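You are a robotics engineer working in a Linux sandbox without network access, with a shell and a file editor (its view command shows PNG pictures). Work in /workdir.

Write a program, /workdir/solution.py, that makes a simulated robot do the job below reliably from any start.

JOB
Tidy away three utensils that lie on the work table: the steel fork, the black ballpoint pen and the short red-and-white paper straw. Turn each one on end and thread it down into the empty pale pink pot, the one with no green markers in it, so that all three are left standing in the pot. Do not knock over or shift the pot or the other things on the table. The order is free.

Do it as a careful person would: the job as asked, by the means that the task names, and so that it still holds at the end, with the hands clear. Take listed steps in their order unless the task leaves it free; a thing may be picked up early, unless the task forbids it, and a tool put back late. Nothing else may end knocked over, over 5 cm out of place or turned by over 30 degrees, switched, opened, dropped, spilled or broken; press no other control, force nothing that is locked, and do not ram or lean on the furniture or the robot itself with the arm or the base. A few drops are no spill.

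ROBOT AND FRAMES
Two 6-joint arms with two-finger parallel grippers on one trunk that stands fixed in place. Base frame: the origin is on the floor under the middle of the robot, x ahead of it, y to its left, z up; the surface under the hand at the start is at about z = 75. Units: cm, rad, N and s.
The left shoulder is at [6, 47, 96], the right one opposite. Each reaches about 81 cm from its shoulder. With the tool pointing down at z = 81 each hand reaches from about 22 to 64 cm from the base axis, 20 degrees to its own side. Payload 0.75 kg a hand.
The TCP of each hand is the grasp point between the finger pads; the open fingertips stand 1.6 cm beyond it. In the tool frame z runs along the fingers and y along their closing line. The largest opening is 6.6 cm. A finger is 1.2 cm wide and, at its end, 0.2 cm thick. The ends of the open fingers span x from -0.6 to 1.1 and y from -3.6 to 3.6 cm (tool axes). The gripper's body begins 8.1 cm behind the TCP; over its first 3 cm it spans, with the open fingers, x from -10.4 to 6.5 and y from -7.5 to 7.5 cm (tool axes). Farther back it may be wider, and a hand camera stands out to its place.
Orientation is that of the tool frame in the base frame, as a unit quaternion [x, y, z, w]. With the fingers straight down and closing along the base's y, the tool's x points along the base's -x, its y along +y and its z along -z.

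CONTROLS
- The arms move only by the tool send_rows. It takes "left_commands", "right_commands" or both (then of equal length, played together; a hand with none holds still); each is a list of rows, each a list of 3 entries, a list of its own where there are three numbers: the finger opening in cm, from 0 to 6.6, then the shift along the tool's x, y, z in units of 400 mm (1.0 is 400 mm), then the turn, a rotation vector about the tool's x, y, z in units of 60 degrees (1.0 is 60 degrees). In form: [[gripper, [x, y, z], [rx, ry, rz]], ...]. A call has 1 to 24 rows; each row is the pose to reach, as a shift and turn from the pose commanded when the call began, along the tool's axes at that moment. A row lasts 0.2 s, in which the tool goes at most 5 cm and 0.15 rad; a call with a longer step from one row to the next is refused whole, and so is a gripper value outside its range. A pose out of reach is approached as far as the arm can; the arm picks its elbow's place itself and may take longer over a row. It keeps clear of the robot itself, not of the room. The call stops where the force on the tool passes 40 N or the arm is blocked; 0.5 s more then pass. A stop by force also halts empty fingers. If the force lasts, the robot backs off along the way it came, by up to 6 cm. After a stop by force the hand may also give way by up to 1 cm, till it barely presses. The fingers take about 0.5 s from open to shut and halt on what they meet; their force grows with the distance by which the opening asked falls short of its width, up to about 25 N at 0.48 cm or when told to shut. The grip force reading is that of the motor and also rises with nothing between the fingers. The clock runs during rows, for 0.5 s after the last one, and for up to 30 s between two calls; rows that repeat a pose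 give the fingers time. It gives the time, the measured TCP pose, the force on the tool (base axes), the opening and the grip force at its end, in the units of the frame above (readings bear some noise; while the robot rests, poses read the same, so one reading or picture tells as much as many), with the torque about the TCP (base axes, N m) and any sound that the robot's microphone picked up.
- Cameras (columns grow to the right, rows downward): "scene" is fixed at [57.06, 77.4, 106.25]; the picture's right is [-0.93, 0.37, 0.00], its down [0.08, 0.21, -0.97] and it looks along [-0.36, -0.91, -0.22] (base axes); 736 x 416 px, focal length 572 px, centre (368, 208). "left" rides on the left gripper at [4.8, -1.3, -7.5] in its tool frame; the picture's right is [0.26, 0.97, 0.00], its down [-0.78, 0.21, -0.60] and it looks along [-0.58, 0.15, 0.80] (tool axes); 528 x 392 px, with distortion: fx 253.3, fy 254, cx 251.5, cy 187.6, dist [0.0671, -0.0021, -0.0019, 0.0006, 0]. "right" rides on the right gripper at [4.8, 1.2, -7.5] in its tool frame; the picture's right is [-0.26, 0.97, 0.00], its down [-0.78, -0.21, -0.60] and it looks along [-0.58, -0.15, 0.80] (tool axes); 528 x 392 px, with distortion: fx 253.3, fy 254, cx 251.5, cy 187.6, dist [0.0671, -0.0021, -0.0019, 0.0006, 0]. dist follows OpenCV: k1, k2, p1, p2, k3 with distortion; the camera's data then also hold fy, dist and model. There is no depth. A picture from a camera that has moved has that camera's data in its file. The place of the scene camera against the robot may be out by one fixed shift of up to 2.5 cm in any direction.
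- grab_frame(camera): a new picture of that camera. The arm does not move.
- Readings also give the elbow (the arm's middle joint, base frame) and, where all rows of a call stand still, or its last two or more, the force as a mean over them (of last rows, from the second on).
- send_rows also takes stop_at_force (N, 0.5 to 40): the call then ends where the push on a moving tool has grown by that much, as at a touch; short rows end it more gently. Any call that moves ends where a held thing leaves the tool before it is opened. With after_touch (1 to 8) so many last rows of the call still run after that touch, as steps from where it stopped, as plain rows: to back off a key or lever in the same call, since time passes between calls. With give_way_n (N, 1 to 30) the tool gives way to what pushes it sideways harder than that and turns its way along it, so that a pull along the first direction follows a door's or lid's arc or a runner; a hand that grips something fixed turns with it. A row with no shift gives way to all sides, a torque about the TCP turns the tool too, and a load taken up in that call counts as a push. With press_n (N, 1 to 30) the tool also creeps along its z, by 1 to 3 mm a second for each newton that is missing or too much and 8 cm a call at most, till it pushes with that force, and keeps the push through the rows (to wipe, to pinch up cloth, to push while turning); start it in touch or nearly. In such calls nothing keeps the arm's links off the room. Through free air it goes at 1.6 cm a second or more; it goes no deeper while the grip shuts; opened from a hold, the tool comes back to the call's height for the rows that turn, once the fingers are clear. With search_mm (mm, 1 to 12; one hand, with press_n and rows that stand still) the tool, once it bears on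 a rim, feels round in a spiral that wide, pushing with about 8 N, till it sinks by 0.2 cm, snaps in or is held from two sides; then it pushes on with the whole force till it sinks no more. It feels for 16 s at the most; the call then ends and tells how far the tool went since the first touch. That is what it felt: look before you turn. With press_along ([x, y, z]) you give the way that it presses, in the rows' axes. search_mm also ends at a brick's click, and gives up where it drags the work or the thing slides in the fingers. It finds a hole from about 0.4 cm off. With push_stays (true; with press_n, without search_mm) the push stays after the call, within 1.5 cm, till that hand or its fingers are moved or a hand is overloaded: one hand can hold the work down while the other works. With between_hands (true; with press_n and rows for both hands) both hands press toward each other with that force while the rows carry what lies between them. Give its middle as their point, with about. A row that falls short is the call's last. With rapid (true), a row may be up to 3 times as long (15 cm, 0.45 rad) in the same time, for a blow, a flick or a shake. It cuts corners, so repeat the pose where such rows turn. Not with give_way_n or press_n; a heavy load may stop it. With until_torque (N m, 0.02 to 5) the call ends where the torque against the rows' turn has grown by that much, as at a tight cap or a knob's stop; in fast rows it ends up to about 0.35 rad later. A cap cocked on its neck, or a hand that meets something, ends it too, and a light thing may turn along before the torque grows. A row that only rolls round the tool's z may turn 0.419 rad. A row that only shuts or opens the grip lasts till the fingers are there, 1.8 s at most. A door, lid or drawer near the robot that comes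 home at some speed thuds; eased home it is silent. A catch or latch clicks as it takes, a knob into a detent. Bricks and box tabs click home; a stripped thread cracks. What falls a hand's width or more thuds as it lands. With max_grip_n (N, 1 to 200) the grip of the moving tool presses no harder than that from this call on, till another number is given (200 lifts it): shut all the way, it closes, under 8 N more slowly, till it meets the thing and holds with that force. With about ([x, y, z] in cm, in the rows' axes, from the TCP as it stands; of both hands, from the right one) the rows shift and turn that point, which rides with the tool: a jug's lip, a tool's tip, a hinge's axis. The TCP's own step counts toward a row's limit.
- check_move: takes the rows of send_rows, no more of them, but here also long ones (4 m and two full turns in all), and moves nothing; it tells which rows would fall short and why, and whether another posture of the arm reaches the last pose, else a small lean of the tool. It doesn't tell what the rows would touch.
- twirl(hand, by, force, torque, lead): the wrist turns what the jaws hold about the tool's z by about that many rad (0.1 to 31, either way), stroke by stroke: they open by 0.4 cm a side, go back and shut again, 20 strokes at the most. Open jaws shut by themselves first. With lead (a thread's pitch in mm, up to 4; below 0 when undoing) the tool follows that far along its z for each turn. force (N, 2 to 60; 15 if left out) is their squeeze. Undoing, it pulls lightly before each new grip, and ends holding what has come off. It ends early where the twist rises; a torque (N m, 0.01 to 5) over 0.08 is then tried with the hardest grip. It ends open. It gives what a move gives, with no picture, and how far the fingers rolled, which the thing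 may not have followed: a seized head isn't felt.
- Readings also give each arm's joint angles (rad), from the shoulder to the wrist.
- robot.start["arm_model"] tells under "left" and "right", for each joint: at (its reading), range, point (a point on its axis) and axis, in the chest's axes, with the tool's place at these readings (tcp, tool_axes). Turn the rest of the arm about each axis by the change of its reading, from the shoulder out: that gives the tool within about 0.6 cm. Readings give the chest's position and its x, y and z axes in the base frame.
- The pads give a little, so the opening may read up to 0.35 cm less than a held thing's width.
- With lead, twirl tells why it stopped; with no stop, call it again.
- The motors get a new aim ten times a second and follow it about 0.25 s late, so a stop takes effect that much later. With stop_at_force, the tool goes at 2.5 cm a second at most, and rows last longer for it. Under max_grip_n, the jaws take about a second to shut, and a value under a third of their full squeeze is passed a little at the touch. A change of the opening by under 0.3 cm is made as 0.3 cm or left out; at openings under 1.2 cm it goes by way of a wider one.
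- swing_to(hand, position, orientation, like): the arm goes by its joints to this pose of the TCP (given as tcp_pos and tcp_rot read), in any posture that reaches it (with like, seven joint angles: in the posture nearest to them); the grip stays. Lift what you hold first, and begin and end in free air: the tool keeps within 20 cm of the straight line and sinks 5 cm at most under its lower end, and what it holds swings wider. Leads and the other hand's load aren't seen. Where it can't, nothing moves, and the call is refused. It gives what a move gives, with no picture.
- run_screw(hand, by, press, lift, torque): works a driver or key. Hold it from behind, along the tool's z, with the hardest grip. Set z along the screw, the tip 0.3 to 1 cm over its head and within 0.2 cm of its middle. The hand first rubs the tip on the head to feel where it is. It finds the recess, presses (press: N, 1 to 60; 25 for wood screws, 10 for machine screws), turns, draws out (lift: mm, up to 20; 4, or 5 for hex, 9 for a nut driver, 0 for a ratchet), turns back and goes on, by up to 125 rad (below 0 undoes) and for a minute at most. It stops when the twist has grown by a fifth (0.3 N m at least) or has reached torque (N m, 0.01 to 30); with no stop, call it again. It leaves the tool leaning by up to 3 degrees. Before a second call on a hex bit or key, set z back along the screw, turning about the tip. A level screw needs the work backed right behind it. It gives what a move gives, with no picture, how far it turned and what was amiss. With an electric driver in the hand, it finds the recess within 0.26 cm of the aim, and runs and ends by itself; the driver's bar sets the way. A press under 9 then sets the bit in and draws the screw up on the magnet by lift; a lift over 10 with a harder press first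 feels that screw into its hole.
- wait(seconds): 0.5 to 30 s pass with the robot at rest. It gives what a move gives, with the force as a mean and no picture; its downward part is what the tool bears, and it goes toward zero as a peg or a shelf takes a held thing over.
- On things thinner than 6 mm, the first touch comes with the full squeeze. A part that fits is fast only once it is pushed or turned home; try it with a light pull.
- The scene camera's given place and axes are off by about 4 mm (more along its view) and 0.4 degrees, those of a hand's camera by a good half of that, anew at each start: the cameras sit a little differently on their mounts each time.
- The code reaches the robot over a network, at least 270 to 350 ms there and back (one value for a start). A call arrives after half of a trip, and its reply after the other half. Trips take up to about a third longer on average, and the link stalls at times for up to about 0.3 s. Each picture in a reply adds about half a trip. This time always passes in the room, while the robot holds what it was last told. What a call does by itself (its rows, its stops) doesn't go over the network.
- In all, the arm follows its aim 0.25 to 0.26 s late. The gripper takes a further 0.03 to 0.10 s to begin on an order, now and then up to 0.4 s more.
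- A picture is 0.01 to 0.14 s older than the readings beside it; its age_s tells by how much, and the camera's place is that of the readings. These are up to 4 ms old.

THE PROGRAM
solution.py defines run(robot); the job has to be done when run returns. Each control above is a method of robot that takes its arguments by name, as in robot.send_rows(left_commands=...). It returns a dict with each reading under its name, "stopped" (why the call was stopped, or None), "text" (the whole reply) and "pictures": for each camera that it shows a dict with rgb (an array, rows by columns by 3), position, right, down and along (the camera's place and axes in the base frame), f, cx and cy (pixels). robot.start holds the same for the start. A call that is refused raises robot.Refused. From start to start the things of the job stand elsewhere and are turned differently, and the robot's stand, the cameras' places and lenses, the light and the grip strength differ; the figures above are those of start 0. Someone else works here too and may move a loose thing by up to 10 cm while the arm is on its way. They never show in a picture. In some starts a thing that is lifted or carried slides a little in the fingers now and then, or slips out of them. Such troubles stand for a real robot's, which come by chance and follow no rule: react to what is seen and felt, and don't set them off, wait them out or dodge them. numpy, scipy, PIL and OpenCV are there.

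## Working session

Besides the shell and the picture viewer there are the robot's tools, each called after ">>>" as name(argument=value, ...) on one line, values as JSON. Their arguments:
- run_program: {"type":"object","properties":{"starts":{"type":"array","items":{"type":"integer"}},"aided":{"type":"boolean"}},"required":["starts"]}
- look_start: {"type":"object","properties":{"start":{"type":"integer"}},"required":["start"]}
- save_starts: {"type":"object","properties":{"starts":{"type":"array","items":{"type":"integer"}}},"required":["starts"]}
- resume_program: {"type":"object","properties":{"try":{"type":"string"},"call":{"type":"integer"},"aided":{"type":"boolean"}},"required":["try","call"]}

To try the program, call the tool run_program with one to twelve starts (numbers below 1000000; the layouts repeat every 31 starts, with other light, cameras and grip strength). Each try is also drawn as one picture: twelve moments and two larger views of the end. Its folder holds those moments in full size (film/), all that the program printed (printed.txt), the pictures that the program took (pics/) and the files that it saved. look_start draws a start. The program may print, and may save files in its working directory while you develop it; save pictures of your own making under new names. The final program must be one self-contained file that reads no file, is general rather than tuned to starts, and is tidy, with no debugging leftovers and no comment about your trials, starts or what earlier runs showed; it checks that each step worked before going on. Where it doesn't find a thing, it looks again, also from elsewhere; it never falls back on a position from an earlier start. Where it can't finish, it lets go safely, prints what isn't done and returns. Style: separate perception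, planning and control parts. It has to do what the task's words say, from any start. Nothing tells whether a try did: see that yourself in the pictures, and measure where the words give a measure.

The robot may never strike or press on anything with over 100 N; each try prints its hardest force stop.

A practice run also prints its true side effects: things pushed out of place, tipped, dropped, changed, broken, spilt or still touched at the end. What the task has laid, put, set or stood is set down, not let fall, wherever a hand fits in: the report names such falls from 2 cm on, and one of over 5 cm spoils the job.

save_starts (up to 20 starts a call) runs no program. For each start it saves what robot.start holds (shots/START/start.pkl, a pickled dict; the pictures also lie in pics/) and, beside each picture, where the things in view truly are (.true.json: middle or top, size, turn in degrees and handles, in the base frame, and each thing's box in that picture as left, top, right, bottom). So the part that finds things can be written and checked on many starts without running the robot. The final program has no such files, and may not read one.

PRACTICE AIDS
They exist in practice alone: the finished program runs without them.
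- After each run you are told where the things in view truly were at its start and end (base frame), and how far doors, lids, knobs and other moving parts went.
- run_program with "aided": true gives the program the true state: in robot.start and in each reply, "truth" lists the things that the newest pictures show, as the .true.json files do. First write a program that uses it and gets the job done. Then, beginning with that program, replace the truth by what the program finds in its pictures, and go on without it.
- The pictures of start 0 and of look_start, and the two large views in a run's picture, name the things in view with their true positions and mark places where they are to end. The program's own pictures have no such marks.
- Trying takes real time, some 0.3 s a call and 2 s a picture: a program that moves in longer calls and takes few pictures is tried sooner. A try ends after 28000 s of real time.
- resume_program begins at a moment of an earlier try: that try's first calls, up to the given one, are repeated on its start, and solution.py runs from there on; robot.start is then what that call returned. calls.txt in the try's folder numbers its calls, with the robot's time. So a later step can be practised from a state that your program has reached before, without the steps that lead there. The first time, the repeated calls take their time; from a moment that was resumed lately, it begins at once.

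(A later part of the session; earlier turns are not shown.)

```bash
cd /workdir; ls; wc -l src/*.py exp/*.py lib/*.py; cat build.sh; cat src/a_head.py
```

```text
build.sh
exp
keep
lib
pics
runs
sheet.py
shots
solution.py
src
start0
tool_list.py
v
   261 src/a_head.py
   310 src/b_map.py
   243 src/c_find.py
   331 src/d_plan.py
   188 src/e_control.py
   286 src/f_job.py
    95 exp/dev.py
    19 exp/e1.py
    19 exp/e2.py
    20 exp/e3.py
    62 exp/e4.py
    28 exp/e5.py
    31 exp/fork.py
    14 exp/truth.py
   102 lib/ba_test.py
    96 lib/base.py
    40 lib/data.py
    19 lib/fit_fr.py
    29 lib/fit_off.py
    18 lib/fric.py
    23 lib/fric2.py
    48 lib/plan_test.py
    18 lib/summ.py
     8 lib/t1.py
    12 lib/t10.py
    18 lib/t11.py
    13 lib/t12.py
    11 lib/t13.py
    13 lib/t14.py
    13 lib/t15.py
    24 lib/t16.py
    10 lib/t17.py
    16 lib/t18.py
    14 lib/t19.py
     7 lib/t2.py
    10 lib/t20.py
    11 lib/t21.py
    13 lib/t22.py
    22 lib/t3.py
    11 lib/t4.py
    11 lib/t5.py
    14 lib/t6.py
    14 lib/t7.py
    23 lib/t8.py
    16 lib/t9.py
  2604 total
#!/bin/sh
cd /workdir; cat src/a_head.py src/b_map.py src/c_find.py src/d_plan.py src/e_control.py src/f_job.py $* > solution.py; python -c "import solution"; rm -f notes.txt; wc -l solution.py
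"""Stand the paper straw, the ballpoint pen and the fork in the empty pot.

Parts: geometry, perception (table map, finders), planning (clearance, grasps,
insertions, routes), control (hands) and the job that ties them together.
Lengths are in cm, angles in rad and places in the base frame unless said otherwise.
"""
import functools
import itertools
import math
from dataclasses import dataclass, field

import cv2
import numpy as np
from scipy.optimize import least_squares
from scipy.spatial.transform import Rotation

SIDES = ("left", "right")
TABLE_Z = 75.0
SURFACE_Z = TABLE_Z + 0.1       # between the bare table and the cards on it
CLUTTER_Z = TABLE_Z + 3.4       # top of the low things that lie about
TALL_Z = TABLE_Z + 12           # and of the cups and bottles within reach
UP = np.array([0.0, 0.0, 1.0])
rad = math.radians

POT_RADIUS = 3.75
POT_BORE = 3.25
POT_RIM_Z = TABLE_Z + 8.8
POT_FLOOR_Z = TABLE_Z + 0.7

PLINTH_FRONT_X = 18.2
PLINTH_BOTTOM_Z = 77.0
PLINTH_TOP_Z = 83.3
COLUMNS = ((0, 0, 4), (4, 47, 9), (4, -47, 9))    # x, y and radius of the pole and the arms' bases

OPEN = 6.6
FINGERTIP = np.array([0.85, 0.0, 1.6])    # tool frame: the tip's corner on the camera's side


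@dataclass(frozen=True)
class Kind:
    """A utensil's measures. Its foot is the end that goes into the pot."""
    name: str
    profile: tuple          # (distance from the foot, half width, height of its axis when lying)
    hold: float             # from the foot to the grip
    gaps: tuple             # finger gaps that mean it is held, by its edges or its faces
    squeeze: float          # N
    opening: float          # finger gap for the approach
    stiffness: float        # reluctance to let the closing fingers turn it
    reversible: bool = True

    @property
    def length(self):
        return self.profile[-1][0]

    @property
    def radius(self):
        """Half the width of the part that enters the pot."""
        return max(half for at, half, _ in self.profile if at < POT_RIM_Z - POT_FLOOR_Z)

    def half_width(self, at):
        return np.interp(at, *np.array(self.profile).T[:2])

    def rise(self, at):
        return np.interp(at, *np.array(self.profile).T[::2])


STRAW = Kind("straw", ((0, 0.35, 0.35), (10.2, 0.35, 0.35)), 8.6, (0.3, 1.1), 8, 3.0, 1.0)
PEN = Kind("pen", ((0, 0.1, 0.42), (1.3, 0.4, 0.42), (12.5, 0.4, 0.42), (12.8, 0.46, 0.42), (15.5, 0.33, 0.42)),
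           9.2, (0.3, 1.3), 200, 3.0, 1.5)
FORK = Kind("fork", ((0, 0.3, 0.15), (0.7, 0.6, 0.2), (1.7, 0.77, 0.3), (5, 0.55, 0.55), (8, 0.38, 0.8),
                     (10, 0.33, 0.97), (11, 0.65, 1.05), (12, 1.15, 1.1), (13, 1.3, 1.2), (15, 1.3, 1.2),
                     (16.5, 1.17, 0.9), (18.2, 1.0, 0.25)),
            9.0, (0.02, 1.6), 200, 4.0, 5.0, reversible=False)
STRIPE_PITCH = 2.75         # of the straw's red helix


# ============================================================================
# Geometry
# ============================================================================

def unit(v):
    v = np.asarray(v, float)
    return v / np.linalg.norm(v)


def heading(angle):
    return np.array([math.cos(angle), math.sin(angle), 0.0])


def azimuth(v):
    return math.atan2(v[1], v[0])


def wrap(angle):
    return (angle + math.pi) % (2 * math.pi) - math.pi


def rot(vector):
    return cv2.Rodrigues(np.array(vector, float))[0]


def rotvec(matrix):
    return Rotation.from_matrix(matrix).as_rotvec()


def rot_x(a):
    c, s = math.cos(a), math.sin(a)
    return np.array([[1, 0, 0], [0, c, -s], [0, s, c]])


def rot_y(a):
    c, s = math.cos(a), math.sin(a)
    return np.array([[c, 0, s], [0, 1, 0], [-s, 0, c]])


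def rot_z(a):
    c, s = math.cos(a), math.sin(a)
    return np.array([[c, -s, 0], [s, c, 0], [0, 0, 1]])


def tool_axes(facing, lean, roll=0.0):
    """Fingers down, the camera looking toward `facing`; `lean` tips the fingers that way."""
    return rot_z(facing) @ rot_x(roll) @ rot_y(-lean) @ np.diag([-1.0, 1.0, -1.0])


def lowest_tip(axes):
    """The lower corner of the fingertips, in the tool frame, for a tool that is turned so."""
    return FINGERTIP * [axes[2, 0] < 0, 1, 1]


@dataclass
class Pose:
    p: np.ndarray
    R: np.ndarray

    def apply(self, points):
        return np.asarray(points, float) @ self.R.T + self.p

    def local(self, points):
        return (np.asarray(points, float) - self.p) @ self.R

    def then(self, other):
        return Pose(self.apply(other.p), self.R @ other.R)

    def inverse(self):
        return Pose(-self.p @ self.R, self.R.T)

    def shifted(self, by):
        return Pose(self.p + by, self.R)

    def toward(self, other, share):
        turn = rotvec(self.R.T @ other.R)
        return Pose(self.p + share * (other.p - self.p), self.R @ rot(share * turn))

    def apart(self, other):
        """Distance and angle to another pose."""
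        cosine = (np.sum(self.R * other.R) - 1) / 2
        return np.linalg.norm(other.p - self.p), math.acos(min(1.0, max(-1.0, cosine)))


@dataclass
class Rod:
    """A utensil's place, in the base frame or, when held, in the tool frame."""
    kind: Kind
    foot: np.ndarray
    head: np.ndarray

    @classmethod
    def lying(cls, kind, middle, angle):
        """On the table, its head toward that azimuth."""
        middle = np.array([middle[0], middle[1], SURFACE_Z + kind.rise(0)])
        return cls(kind, middle - heading(angle) * kind.length / 2, middle + heading(angle) * kind.length / 2)

    @property
    def middle(self):
        return (self.foot + self.head) / 2

    @property
    def footward(self):
        return unit(self.foot - self.head)

    def points(self, count=12):
        return np.linspace(self.foot, self.head, count)

    def on_table(self):
        """Laid flat below where it is."""
        return Rod.lying(self.kind, self.middle, azimuth(self.head - self.foot))

    def reversed(self):
        return Rod(self.kind, self.head, self.foot)

    def shifted(self, by):
        return Rod(self.kind, self.foot + by, self.head + by)

    def carried_by(self, pose):
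        return Rod(self.kind, pose.apply(self.foot), pose.apply(self.head))

    def distance(self, points):
        """From points to its axis."""
        span = self.head - self.foot
        share = np.clip((points - self.foot) @ span / (span @ span), 0, 1)
        return np.linalg.norm(points - self.foot - share[..., None] * span, axis=-1)


class Kinematics:
    """Closed-form model of one arm, elbow up. Joint vectors have six entries."""

    LINK_TO_TOOL = np.array([[0.0, 0, 1], [0, 1, 0], [-1, 0, 0]])
    JOINTS = [0, 1, 3, 4, 5, 6]

    def __init__(self, start, side):
        model = start["arm_model"][side]
        points = np.array(model["point"])
        at = np.array(model["at"])[self.JOINTS]
        self.low, self.high = np.array(model["range"])[self.JOINTS].T
        self.sense = model["axis"][0][2]
        self.shoulder = points[1] + start["chest position"]
        upper, fore = points[3] - points[1], points[5] - points[3]
        self.upper, self.fore = np.linalg.norm(upper), np.linalg.norm(fore)
        self.hand = np.linalg.norm(model["tcp"] - points[5])
        out = heading(self.sense * at[0])
        self.upper_zero = math.atan2(upper @ out, upper[2]) - at[1]
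        self.fore_zero = math.atan2(-fore[2], fore @ out) - at[1] - at[2]

    def links(self, q):
        """Elbow, wrist and tool pose."""
        waist = rot_z(self.sense * q[0])
        rise, dip = q[1] + self.upper_zero, q[1] + q[2] + self.fore_zero
        elbow = self.shoulder + waist @ [math.sin(rise), 0, math.cos(rise)] * self.upper
        wrist = elbow + waist @ [math.cos(dip), 0, -math.sin(dip)] * self.fore
        axes = (waist @ rot_y(dip) @ rot_x(self.sense * q[3]) @ rot_y(q[4])
                @ rot_x(self.sense * q[5]) @ self.LINK_TO_TOOL)
        return elbow, wrist, Pose(wrist + self.hand * axes[:, 2], axes)

    def pose(self, q):
        return self.links(q)[2]

    def stretch(self, pose):
        """How far the wrist is short of the arm's full reach."""
        wrist = pose.p - self.hand * pose.R[:, 2] - self.shoulder
        return self.upper + self.fore - np.linalg.norm(wrist)

    def joints(self, pose):
        """Joint angles for a pose, limits aside; beyond reach, those of the stretched arm."""
        wrist = pose.p - self.hand * pose.R[:, 2] - self.shoulder
        waist, out = azimuth(wrist), math.hypot(wrist[0], wrist[1])
        span = np.linalg.norm(wrist)
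        cosine = (self.upper ** 2 + span ** 2 - self.fore ** 2) / (2 * self.upper * span)
        rise = math.atan2(out, wrist[2]) - math.acos(min(1.0, cosine))
        dip = math.atan2(self.upper * math.cos(rise) - wrist[2], out - self.upper * math.sin(rise))
        rest = (rot_z(waist) @ rot_y(dip)).T @ pose.R @ self.LINK_TO_TOOL.T
        shoulder = rise - self.upper_zero
        return np.array([self.sense * waist, shoulder, dip - self.fore_zero - shoulder,
                         self.sense * math.atan2(rest[1, 0], -rest[2, 0]),
                         math.acos(min(1.0, max(-1.0, rest[0, 0]))),
                         self.sense * math.atan2(rest[0, 1], rest[0, 2])])

    def slack(self, q):
        """Least distance of the joints from their limits and from a straight wrist or elbow."""
        return min((q - self.low).min(), (self.high - q).min(), q[4] - 0.15, q[2] - 0.42)
```

```bash
cd /workdir; cat src/b_map.py
```

```text
# ============================================================================
# Perception: pictures, and the table map that calibrates arms and cameras
# ============================================================================

def finger_hulls(gap):
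    """Convex pieces that cover the two fingers, in the tool frame."""
    blade = ([(x, y, 1.6) for x in (0.0, 0.85) for y in (0.0, 0.2)]
             + [(x, y, -4.2) for x in (-2.1, 2.0) for y in (0.55, 2.6)])
    bulge = [(1.1 + 1.35 * math.cos(a), y, -4.75 + 1.35 * math.sin(a))
             for a in np.radians([-60, -20, 20, 60, 100]) for y in (0.7, 3.0)]
    root = [(x, y, z) for x, z in ((2.3, -4.2), (-2.1, -4.2), (1.8, -7.0), (-2.7, -7.0))
            for y in (0.6, 2.8)]
    return [(np.array(piece) + [0, gap / 2, 0]) * [1, sign, 1]
            for piece in (blade, bulge, root) for sign in (1, -1)]


def tones(rgb):
    """Logarithmic lightness, warmth (red over blue) and crimson (red and blue over green)."""
    red, green, blue = np.moveaxis(np.log(rgb + 8), -1, 0)
    return np.stack([(red + green + blue) / 3, red - blue, red + blue - 2 * green], axis=-1)


class Grid:
    """A level raster: column numbers grow with x, row numbers with y."""

    def __init__(self, low, high, cell):
        self.cell = cell
        self.origin = np.array(low[:2], float)
        self.size = tuple(max(1, int(round((high[k] - low[k]) / cell))) for k in (0, 1))

    @classmethod
    def around(cls, centre, reach, cell):
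        centre = np.asarray(centre[:2], float)
        return cls(centre - reach, centre + reach, cell)

    def places(self, cells):
        return self.origin + self.cell * np.asarray(cells, float)

    def cells(self, places):
        return (np.asarray(places, float)[..., :2] - self.origin) / self.cell

    def lookup(self, raster, places):
        cells = np.clip(np.rint(self.cells(places)).astype(int), 0, np.subtract(self.size, 1))
        return raster[cells[:, 1], cells[:, 0]]

    def mesh(self):
        return np.meshgrid(*(np.float32(self.origin[k] + self.cell * np.arange(self.size[k]))
                             for k in (0, 1)))


class View:
    """One undistorted picture of a hand camera, with the camera's best known pose."""

    def __init__(self, picture, side, gap):
        self.side, self.gap = side, gap
        self.K = np.array([[picture["f"], 0, picture["cx"]],
                           [0, picture.get("fy", picture["f"]), picture["cy"]], [0, 0, 1]])
        raw = np.ascontiguousarray(picture["rgb"], np.uint8)
        dist = np.array(picture.get("dist", np.zeros(5)), float)
        self.rgb = cv2.undistort(raw, self.K, dist)
        self.frame = cv2.undistort(np.full(raw.shape[:2], 255, np.uint8), self.K, dist) == 255
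        axes = np.array([picture["right"], picture["down"], picture["along"]], float).T
        self.reported = Pose(np.array(picture["position"], float), Rotation.from_matrix(axes).as_matrix())
        self.camera = self.reported
        self.tool = None            # true pose of the tool
        self.q = None               # joint readings
        self.clear = None           # pixels that the fingers do not cover
        self.nudge = np.zeros(6)    # what the arm's calibration leaves unexplained

    @property
    def tones(self):
        return tones(cv2.GaussianBlur(np.float32(self.rgb), (0, 0), 0.6))

    def mask_fingers(self, mount, margin=7):
        covered = np.uint8(~self.frame)
        for hull in finger_hulls(self.gap):
            points = mount.local(hull)
            points[:, 2] = np.maximum(points[:, 2], 0.3)
            pixels = (points / points[:, 2:]) @ self.K.T
            cv2.fillConvexPoly(covered, cv2.convexHull(np.int32(pixels[:, :2])), 1)
        grown = cv2.dilate(covered, cv2.getStructuringElement(cv2.MORPH_ELLIPSE, (2 * margin + 1,) * 2))
        self.clear = np.uint8(grown == 0)

    def pixels(self, points):
        local = self.camera.local(points)
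        depth = np.maximum(local[..., 2:], 1e-3)
        return (local / depth)[..., :2] @ self.K[:2, :2].T + self.K[:2, 2]

    def sees(self, points):
        """Which points are in the picture and covered by neither the fingers nor the plinth."""
        x, z, eye = points[..., 0], points[..., 2], self.camera.p
        exposed = (x > PLINTH_FRONT_X) | ((PLINTH_FRONT_X - x) * (eye[2] - z) < (PLINTH_BOTTOM_Z - z) * (eye[0] - x))
        pixels = np.rint(np.clip(self.pixels(points), -1, 9999)).astype(int)
        rows, columns = self.clear.shape
        u, v = pixels[..., 0], pixels[..., 1]
        inside = (u >= 0) & (u < columns) & (v >= 0) & (v < rows)
        return exposed & inside & (self.clear[v.clip(0, rows - 1), u.clip(0, columns - 1)] > 0)

    def sample(self, image, points):
        """Values of an image of this view at a table of 3-D points; NaN where they are hidden."""
        pixels = np.float32(np.clip(self.pixels(points), -10, 9999))
        values = np.float32(cv2.remap(image, pixels[..., 0], pixels[..., 1], cv2.INTER_LINEAR))
        values[~self.sees(points)] = np.nan
        return values

    def homography(self, z=TABLE_Z, camera=None):
        """From (x, y) on a level plane to pixels."""
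        camera = camera or self.camera
        return self.K @ np.c_[camera.R[0], camera.R[1], (z * UP - camera.p) @ camera.R]

    def rectify(self, image, grid, z=TABLE_Z, slant=1.6):
        """The image as seen from straight above on a level plane, and where that is valid."""
        to_plane = np.array([[grid.cell, 0, grid.origin[0]], [0, grid.cell, grid.origin[1]], [0, 0, 1]])
        warp = self.homography(z) @ to_plane
        eye, along = self.camera.p, self.camera.R[:, 2]
        height = eye[2] - z
        shrink = grid.cell * self.K[0, 0] / max(height, 1.0)
        if shrink > 1.2:
            image = cv2.GaussianBlur(image, (0, 0), 0.4 * shrink)
        flat = cv2.warpPerspective(image, warp, grid.size, flags=cv2.INTER_LINEAR | cv2.WARP_INVERSE_MAP)
        valid = cv2.warpPerspective(self.clear, warp, grid.size,
                                    flags=cv2.INTER_NEAREST | cv2.WARP_INVERSE_MAP) > 0
        x, y = grid.mesh()
        x, y = x - eye[0], y - eye[1]
        valid &= (x * x + y * y < (slant * height) ** 2) & (x * along[0] + y * along[1] > height * along[2])
        return flat, valid


def transfer(homography, points):
    mapped = np.c_[points, np.ones(len(points))] @ homography.T
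    return mapped[:, :2] / mapped[:, 2:]


def masked_blur(image, weight, sigma):
    total = cv2.GaussianBlur(weight, (0, 0), sigma) + 1e-4
    if image.ndim == 3:
        weight, total = weight[..., None], total[..., None]
    return cv2.GaussianBlur(image * weight, (0, 0), sigma) / total


def texture(view, grid):
    """Band-passed, contrast-normalised top view of the table, and where it is valid."""
    grey = np.log(np.float32(view.rgb).mean(axis=2) + 10)
    flat, valid = view.rectify(grey, grid)
    weight = np.float32(valid & (grid.mesh()[0] > PLINTH_FRONT_X + 1))
    band = masked_blur(flat, weight, 0.8) - masked_blur(flat, weight, 4)
    return band / np.sqrt(masked_blur(band * band, weight, 4) + 1e-5) * weight, weight


def peak_offset(before, peak, after):
    return 0.5 * (before - after) / (before - 2 * peak + after - 1e-9)


def match_views(first, second, grid, search, most=90):
    """Pixel pairs at which two views show the same spot of the table, or None."""
    half, reach = 12, int(math.ceil(search / grid.cell))
    (a, a_ok), (b, b_ok) = texture(first, grid), texture(second, grid)
    window = (2 * half + 1,) * 2
    shared = cv2.blur(a_ok, window) * cv2.blur(b_ok, window) > 0.85
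    step = max(7, int(math.sqrt(shared.sum() / most)))
    pad = half + reach
    a, b = np.pad(a, pad), np.pad(b, pad)
    pairs = []
    for row, column in np.argwhere(shared[::step, ::step]) * step:
        patch = a[row + reach:row + reach + window[0], column + reach:column + reach + window[0]]
        scores = cv2.matchTemplate(b[row:row + 2 * pad + 1, column:column + 2 * pad + 1],
                                   patch, cv2.TM_CCOEFF_NORMED)
        _, best, _, (i, j) = cv2.minMaxLoc(scores)
        if best > 0.5 and 0 < min(i, j) and max(i, j) < 2 * reach:
            pairs.append((column, row, column + i - reach + peak_offset(*scores[j, i - 1:i + 2]),
                          row + j - reach + peak_offset(*scores[j - 1:j + 2, i])))
    if len(pairs) < 12:
        return None
    pairs = np.array(pairs, float)
    found, inliers = cv2.findHomography(pairs[:, :2], pairs[:, 2:], cv2.RANSAC, 1.0)
    if found is None or inliers.sum() < max(12, 0.35 * len(pairs)):
        return None
    pairs = pairs[inliers.ravel() > 0]
    return (transfer(first.homography(), grid.places(pairs[:, :2])),
            transfer(second.homography(), grid.places(pairs[:, 2:])))


class TableMap:
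    """Ties the hand cameras' pictures together by the table's texture.

    The adjustment yields, for each arm, the offsets of its joint readings, the shift of
    its base and the seat of its camera, and with them the true pose of tool and camera.
    """

    ARM_PRIOR = np.r_[0.03, 0.01, 0.01, 0.06, 0.06, 0.07, [0.4] * 3, [0.18] * 3, [0.004] * 3]
    VIEW_PRIOR = np.r_[[0.06] * 3, [0.0025] * 3]
    AREA = Grid((PLINTH_FRONT_X, -80), (100, 80), 1.0)

    def __init__(self, start, arms):
        self.arms = arms
        self.errors = {side: np.zeros(len(self.ARM_PRIOR)) for side in SIDES}
        self.mounts = {}
        for side in SIDES:
            model = start["arm_model"][side]
            tool = arms[side].pose(np.array(model["at"])[Kinematics.JOINTS])
            self.mounts[side] = tool.inverse().then(View(start["pictures"][side], side, OPEN).reported)
        self.views, self.links = [], {}

    def true_pose(self, side, readings, errors=None):
        errors = self.errors[side] if errors is None else errors
        return self.arms[side].pose(readings + errors[:6]).shifted(errors[6:9])

    def readings(self, side, pose):
        """Joint readings at which the tool truly has this pose."""
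        errors = self.errors[side]
        return self.arms[side].joints(pose.shifted(-errors[6:9])) - errors[:6]

    def mount(self, side, errors=None):
        errors = self.errors[side] if errors is None else errors
        return Pose(self.mounts[side].p + errors[9:12], rot(errors[12:]) @ self.mounts[side].R)

    def _poses(self, view, errors, nudge):
        tool = self.true_pose(view.side, view.q, errors)
        tool = Pose(tool.p + nudge[:3], rot(nudge[3:]) @ tool.R)
        return tool, tool.then(self.mount(view.side, errors))

    def _place(self, view):
        view.tool, view.camera = self._poses(view, self.errors[view.side], view.nudge)

    def view(self, picture, side, gap):
        """A view posed by the calibration as it stands."""
        view = View(picture, side, gap)
        view.q = self.arms[side].joints(view.reported.then(self.mounts[side].inverse()))
        view.mask_fingers(self.mount(side))
        self._place(view)
        return view

    def add(self, view, search=0.9):
        """Take a view into the map; tells whether it could be tied to earlier ones."""
        self.views.append(view)
        tied = self._link(len(self.views) - 1, search)
        if tied:
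            self._adjust()
        return tied

    def rebuild(self):
        """Match all views anew, now that their poses are roughly right."""
        self.links = {}
        for index in range(1, len(self.views)):
            self._link(index, 0.9)
        self._adjust()

    def _link(self, index, search, partners=3):
        view = self.views[index]
        blank = np.zeros(view.clear.shape, np.uint8)
        seen = [other.rectify(blank, self.AREA)[1] for other in self.views[:index + 1]]
        overlaps = [seen[index] & other for other in seen[:index]]
        tied = 0
        for other in np.argsort([-overlap.sum() for overlap in overlaps])[:partners + 2]:
            cells = np.argwhere(overlaps[other])[:, ::-1]
            if len(cells) < 50 or tied == partners:
                break
            grid = Grid(self.AREA.places(cells.min(axis=0)) - search,
                        self.AREA.places(cells.max(axis=0)) + search, 0.15 if search < 2 else 0.22)
            pairs = match_views(view, self.views[other], grid, search)
            if pairs is not None:
                self.links[index, other] = pairs
                tied += 1
        return tied > 0

    def _adjust(self, rounds=4):
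        """Robust Gauss-Newton over both arms' errors and every view's nudge."""
        size = len(self.ARM_PRIOR)
        prior = np.r_[np.tile(self.ARM_PRIOR, 2), np.tile(self.VIEW_PRIOR, len(self.views))]
        for _ in range(rounds):
            state = np.concatenate([self.errors[side] for side in SIDES] + [v.nudge for v in self.views])
            normal, gradient = np.diag(prior ** -2.0), state / prior ** 2
            planes = [self._plane_slopes(view) for view in self.views]
            columns = [np.r_[size * SIDES.index(view.side) + np.arange(size), 2 * size + 6 * k + np.arange(6)]
                       for k, view in enumerate(self.views)]
            for (i, j), (at_i, at_j) in self.links.items():
                for source, target, origin, goal in ((i, j, at_i, at_j), (j, i, at_j, at_i)):
                    misfit, slopes = self._transfer_misfit(planes[source], planes[target], origin, goal)
                    weight = 0.5 / (1 + misfit ** 2)
                    both = np.r_[columns[source], columns[target]]
                    np.add.at(normal, np.ix_(both, both), slopes.T @ (slopes * weight[:, None]))
                    np.add.at(gradient, both, slopes.T @ (misfit * weight))
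            state = state - np.linalg.solve(normal, gradient)
            self.errors = {side: state[size * k:size * (k + 1)] for k, side in enumerate(SIDES)}
            for view, nudge in zip(self.views, state[2 * size:].reshape(-1, 6)):
                view.nudge = nudge
                self._place(view)

    def _plane_slopes(self, view, step=1e-5):
        """The view's table homography and its derivatives by the arm's errors and the nudge."""
        state = np.r_[self.errors[view.side], view.nudge]
        plane = view.homography()
        moved = [view.homography(camera=self._poses(view, x[:-6], x[-6:])[1])
                 for x in state + step * np.eye(len(state))]
        return plane, (np.array(moved) - plane) / step

    @staticmethod
    def _transfer_misfit(source, target, origin, goal):
        inverse = np.linalg.inv(source[0])
        across = target[0] @ inverse
        changes = np.concatenate([-across @ source[1] @ inverse, target[1] @ inverse])
        points = np.c_[origin, np.ones(len(origin))]
        mapped = points @ across.T
        pixels = mapped[:, :2] / mapped[:, 2:]
        moved = np.einsum("kab,nb->nak", changes, points)
        slopes = (moved[:, :2] - pixels[..., None] * moved[:, 2:]) / mapped[:, 2:, None]
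        return (pixels - goal).ravel(), slopes.reshape(-1, len(changes))
```

```bash
cd /workdir; cat src/c_find.py
```

```text
# ============================================================================
# Perception: finding things
# ============================================================================

LIGHT, WARMTH, CRIMSON = range(3)
EDGE_IN, EDGE_OUT = 0.22, 0.34      # how far inside and outside an outline its tones are compared
WORKSPACE = ((PLINTH_FRONT_X - 4, -62), (74, 62))
SEARCH_STEPS = np.array(list(itertools.product(np.linspace(-1.5, 1.5, 7), *[np.linspace(-0.5, 0.5, 7)] * 2)))
LIKELY, SURE = 0.35, 0.62           # fits that are worth a closer look, and that settle it


def ramp(value, start, end):
    return np.clip((value - start) / (end - start), 0, 1)


def mean_seen(values, credit=0.0):
    """Mean along the last axis; a hidden value (NaN) counts as that share of the mean of the others."""
    hidden = np.isnan(values).mean(axis=-1)
    return np.nan_to_num(values).mean(axis=-1) * (1 + credit * hidden / np.maximum(1 - hidden, 0.4))


def top_view(views, grid, z):
    """Median of the views' tones as seen from above on a level plane; NaN where none sees it."""
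    layers = []
    for view in views:
        flat, valid = view.rectify(view.tones, grid, z)
        layers.append(np.where(valid[..., None], flat, np.nan))
    layers = np.sort(layers, axis=0)
    count = np.isfinite(layers).sum(axis=0, keepdims=True)
    return sum(np.take_along_axis(layers, k, axis=0)[0] for k in (np.maximum(count - 1, 0) // 2, count // 2)) / 2


def find_clutter(views):
    """Two masks over TableMap.AREA, thin things aside: where there is no bare table, and
    where something dark stands that may be tall."""
    top = top_view(views, TableMap.AREA, TABLE_Z + 0.5)
    step = top - np.median(top[top[..., WARMTH] > np.nanmedian(top[..., WARMTH]) - 0.1], axis=0)
    bare = ((step > (-0.9, -0.22, -0.2)) & (step < (0.6, 0.4, 0.3))).all(axis=-1)
    block = np.ones((3, 3), np.uint8)
    covered = cv2.dilate(cv2.morphologyEx(np.uint8(~bare), cv2.MORPH_OPEN, block), block)
    dark = cv2.morphologyEx(np.uint8(step[..., LIGHT] < -0.28), cv2.MORPH_OPEN,
                            cv2.getStructuringElement(cv2.MORPH_CROSS, (3, 3)))
    patches = cv2.connectedComponents(dark)[1]
    shade_or_floor = np.isin(patches, patches[:, :2])
    return covered > 0, (dark > 0) & ~shade_or_floor


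# ---- utensils ----

def edge_evidence(kind, inner, outer):
    """How much the tones on either side of an edge speak for the outline of that utensil."""
    step = inner - outer
    if kind is STRAW:
        return 2 * ramp(step[..., CRIMSON], 0.12, 0.5)      # only half of its length is red
    table_or_paper = np.maximum(ramp(outer[..., WARMTH], 0.3, 0.45), ramp(outer[..., LIGHT], 4.5, 4.8))
    greyer = ramp(-step[..., WARMTH], 0.05, 0.25)
    if kind is PEN:
        darker = ramp(-step[..., LIGHT], 0.1, 0.55) * ramp(inner[..., LIGHT], 4.9, 4.5)
        return np.maximum(darker, 0.5 * greyer) * table_or_paper
    shaded = ramp(np.abs(step[..., LIGHT]), 0.06, 0.26)
    return np.maximum(greyer, 0.8 * shaded) * ramp(inner[..., WARMTH], 0.8, 0.6) * table_or_paper


def outline_evidence(kind, view, feet, heads, start=0.0, lying=True):
    """Edge evidence by side, place and station, from `start` to the head, for many places of a utensil."""
    at = np.linspace(start + 0.2, kind.length - 0.2, 36)
    axis = (heads - feet)[:, None] / kind.length
    centres = feet[:, None] + at[:, None] * axis + lying * (kind.rise(at) - kind.rise(0))[:, None] * UP
    across = np.cross(axis, UP if lying and kind is FORK else centres - view.camera.p)
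    across /= np.linalg.norm(across, axis=-1, keepdims=True)
    half = kind.half_width(at)[:, None]
    return np.array([edge_evidence(kind, view.sample(view.tones, centres + np.maximum(half - EDGE_IN, 0) * way),
                                   view.sample(view.tones, centres + (half + EDGE_OUT) * way))
                     for way in (across, -across)])


def outline_fit(kind, view, feet, heads, **options):
    """How well each place fits a view: both edges have to show, in each third of the length."""
    sides = mean_seen(outline_evidence(kind, view, feet, heads, **options).reshape(2, len(feet), 3, -1), 0.85)
    return np.mean(np.sqrt(0.7 * sides.min(axis=0) + 0.3 * sides.max(axis=0)), axis=-1) ** 2


def displaced(rod, steps):
    """Feet and heads of a lying rod after steps (along it, foot sideways, head sideways)."""
    along = -rod.footward
    left = np.cross(UP, along)
    return (rod.foot + steps[:, :1] * along + steps[:, 1:2] * left,
            rod.head + steps[:, :1] * along + steps[:, 2:] * left)


def overrun(kind, view, feet, heads):
    """How much the outline seems to go on beyond the ends of each lying place."""
    beyond = np.array([0.3, 0.6, 1.0, 1.6, 2.4])[:, None]
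    axis = (heads - feet)[:, None] / kind.length
    across = np.cross(UP, axis) * (2 * kind.radius + 0.2)
    total = 0
    for centres in (feet[:, None] - beyond * axis, heads[:, None] + beyond * axis):
        inner, *outers = (view.sample(view.tones, centres + way * across) for way in (0, 1, -1))
        total = total + mean_seen(np.minimum(*(edge_evidence(kind, inner, outer) for outer in outers))) / 2
    return total


def rough_places(kind, top, grid, count=8):
    """The likeliest (middle, azimuth of the head) of a utensil in a top view."""
    along, lateral = 0.6, (EDGE_IN + EDGE_OUT) / 3
    at = np.arange(0.3, kind.length, along)
    rows = np.rint((kind.half_width(at) - EDGE_IN).clip(0) / lateral).astype(int)
    kernel = np.zeros((2 * rows.max() + 1, len(at)), np.float32)
    kernel[rows.max() + rows, np.arange(len(at))] = 1 / len(at)
    reach = grid.cell * np.hypot(*grid.size) / 2
    centre = grid.places(np.array(grid.size) / 2)
    lattice = np.stack(np.meshgrid(np.arange(-reach, reach, along), np.arange(-reach, reach, lateral)), axis=-1)
    found = []
    for angle in np.radians(np.arange(0, 180, 3)):
        places = centre + lattice @ rot_z(angle)[:2, :2].T
        cells = np.float32(grid.cells(places))
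        turned = cv2.remap(top, cells[..., 0], cells[..., 1], cv2.INTER_LINEAR, borderValue=(np.nan,) * 3)
        edges = [np.nan_to_num(edge_evidence(kind, turned, np.roll(turned, shift, axis=0))) for shift in (-3, 3)]
        for way in (1, -1):
            scores = np.minimum(cv2.filter2D(edges[0], -1, kernel[:, ::way]),
                                cv2.filter2D(edges[1], -1, kernel[::-1, ::way]))
            for _ in range(2):
                _, score, _, (column, row) = cv2.minMaxLoc(scores)
                found.append((score, places[row, column], angle + (way < 0) * math.pi))
                scores[max(row - 15, 0):row + 15, max(column - 15, 0):column + 15] = 0
    chosen = []
    for score, middle, angle in sorted(found, key=lambda entry: -entry[0]):
        if score > 0.2 and all(np.linalg.norm(middle - other) > 4 or abs(wrap(angle - turn)) > 0.5
                               for other, turn in chosen):
            chosen.append((middle, angle))
    return chosen[:count]


def refine_lying(rod, views):
    """The best-fitting place near a rough one, as (fit, rod)."""
    kind, line = rod.kind, rod.points()
    views = sorted(views, key=lambda view: -view.sees(line).mean() ** 4 / np.linalg.norm(view.camera.p - rod.middle))
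    views = [view for view in views[:2] if view.sees(line).mean() > 0.9] or views[:1]
    for scale in (1.0, 0.45, 0.2):
        feet, heads = displaced(rod, scale * SEARCH_STEPS)
        fits = np.mean([outline_fit(kind, view, feet, heads) * (1 - 0.6 * overrun(kind, view, feet, heads))
                        for view in views], axis=0)
        weights = np.exp((fits - fits.max()) / 0.01)
        foot, head = (np.average(ends, axis=0, weights=weights) for ends in (feet, heads))
        rod = Rod.lying(kind, (foot + head) / 2, azimuth(head - foot))
    if kind is STRAW:
        rod = rod.shifted(stripe_centre(views[0], rod) * rod.footward)
    return fits.max(), rod


def stripe_centre(view, rod, step=0.05):
    """How far footward of the rod's middle that of the straw is, from where its stripes are cut off."""
    at = np.arange(-STRAW.length / 2 - 1.5, STRAW.length / 2 + 1.5, step)
    crimson = view.sample(view.tones, (rod.middle + at[:, None] * rod.footward)[None])[0, :, CRIMSON]
    if not np.isfinite(crimson).all():
        return 0.0
    red = ramp(crimson, *np.percentile(crimson, [30, 85]) + [0, 1e-3])
    wave = np.exp(2j * math.pi * at / STRIPE_PITCH)
    stripes = (wave * np.conj(red @ wave)).real > 0
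    gain = np.convolve(stripes * (2 * red - 1), np.ones(round(STRAW.length / step)), "valid")
    best = np.flatnonzero(gain > gain.max() - 1.0)
    return (best.mean() - (len(gain) - 1) / 2) * step


def find_lying(kind, views, near=None):
    """Sightings (fit, rod) of a utensil on the table, anywhere or close to a point; the best first."""
    grid = Grid(*WORKSPACE, 0.2) if near is None else Grid.around(near, 11 + kind.length / 2, 0.15)
    top = top_view(views, grid, SURFACE_Z + kind.rise(kind.length / 2))
    sightings = [refine_lying(Rod.lying(kind, *place), views) for place in rough_places(kind, top, grid)]
    return sorted((entry for entry in sightings if entry[0] > LIKELY), key=lambda entry: -entry[0])


def presence(rod, view):
    """How well the part of a lying rod's place that a view shows still holds it."""
    fits = []
    for way in [rod, rod.reversed()][:1 + rod.kind.reversible]:
        feet, heads = displaced(way, SEARCH_STEPS * [0.5, 1.2, 1.2])
        thirds = outline_evidence(rod.kind, view, feet, heads).reshape(2, len(feet), 3, -1)
        thirds = np.concatenate(thirds, axis=-1)
        worst = np.where(np.isnan(thirds).mean(axis=-1) < 0.6, mean_seen(thirds, 1.0), 1.0).min(axis=-1)
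        whole = mean_seen(thirds.reshape(len(feet), -1), 1.0)
        fits.append(np.minimum(worst, whole) - overrun(rod.kind, view, feet, heads))
    return np.max(fits)


def find_standing(kind, pot, view):
    """The best sighting (fit, rod) of a utensil that stands in the pot and leans on its rim."""
    spots = [(x, y, POT_FLOOR_Z - POT_RIM_Z) for x, y in itertools.product(np.arange(-3, 3.1, 0.5), repeat=2)
             if math.hypot(x, y) < POT_BORE - 0.6]
    rests = [(POT_BORE - 0.4) * heading(angle) for angle in np.radians(np.arange(0, 360, 3))]
    spots, rests = np.repeat(spots, len(rests), axis=0), np.tile(rests, (len(spots), 1))
    axes = (rests - spots) / np.linalg.norm(rests - spots, axis=1, keepdims=True)
    leaning = np.sum(axes * rests, axis=1) > 0.7
    feet, heads = (pot + spots)[leaning], (pot + spots + kind.length * axes)[leaning]
    start = 3.0 if kind is STRAW else 10.0
    sights = heads - view.camera.p
    broadside = np.linalg.norm(np.cross(axes[leaning], sights), axis=1) / np.linalg.norm(sights, axis=1)
    fits = outline_fit(kind, view, feet, heads, start=start, lying=False) * ramp(broadside, 0.1, 0.35)
    best = fits.argmax()
    return fits[best], Rod(kind, feet[best], heads[best])


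# ---- the pot ----

def rim_fit(view, grid):
    """For each cell, how much the view shows the pot's pale rim centred there."""
    margin = math.ceil(4.3 / grid.cell)
    wide = Grid(grid.places((-margin, -margin)), grid.places(np.add(grid.size, margin)), grid.cell)
    flat, valid = view.rectify(view.tones, wide, POT_RIM_Z, slant=2.0)
    pale = np.where(valid, flat[..., LIGHT] - 0.4 * flat[..., WARMTH], np.nan)
    middle = (POT_RADIUS + POT_BORE) / 2
    votes = []
    for angle in np.linspace(0, 2 * math.pi, 32, endpoint=False):
        inner, rim, outer = (cv2.getRectSubPix(pale, grid.size, tuple(
            (np.array(wide.size) - 1) / 2 + radius * heading(angle)[:2] / grid.cell))
            for radius in (middle - 0.55, middle, middle + 0.55))
        votes.append(np.sqrt(ramp(rim - inner, 0.02, 0.25) * (0.2 + 0.8 * ramp(rim - outer, 0.0, 0.25))))
    return mean_seen(np.stack(votes, axis=-1), 0.5)


def green_share(view, centre):
    """Share of green in and over a pot's mouth."""
    flat, valid = view.rectify(view.tones, Grid.around(centre, 5, 0.2), POT_RIM_Z, slant=2.0)
    return np.mean(valid & (flat[..., CRIMSON] < -0.7) & (flat[..., WARMTH] < 0.2))


def find_pot(views, near=None):
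    """Sightings (fit, middle of the rim) of a pot without green markers; the best first."""
    grid = Grid(*WORKSPACE, 0.25) if near is None else Grid.around(near, 12, 0.2)
    fits = np.array([rim_fit(view, grid) for view in views])
    sightings = []
    for _ in range(3):
        index, row, column = np.unravel_index(fits.argmax(), fits.shape)
        fits[:, max(row - 12, 0):row + 12, max(column - 12, 0):column + 12] = 0
        fine = Grid.around(grid.places((column, row)), 0.5, 0.06)
        close = rim_fit(views[index], fine)
        weights = np.exp((close - close.max()) / 0.03)
        centre = np.array([np.average(axis, weights=weights) for axis in fine.mesh()] + [POT_RIM_Z])
        if close.max() > LIKELY and green_share(views[index], centre) < 0.01:
            sightings.append((close.max(), centre))
    return sorted(sightings, key=lambda entry: -entry[0])
```

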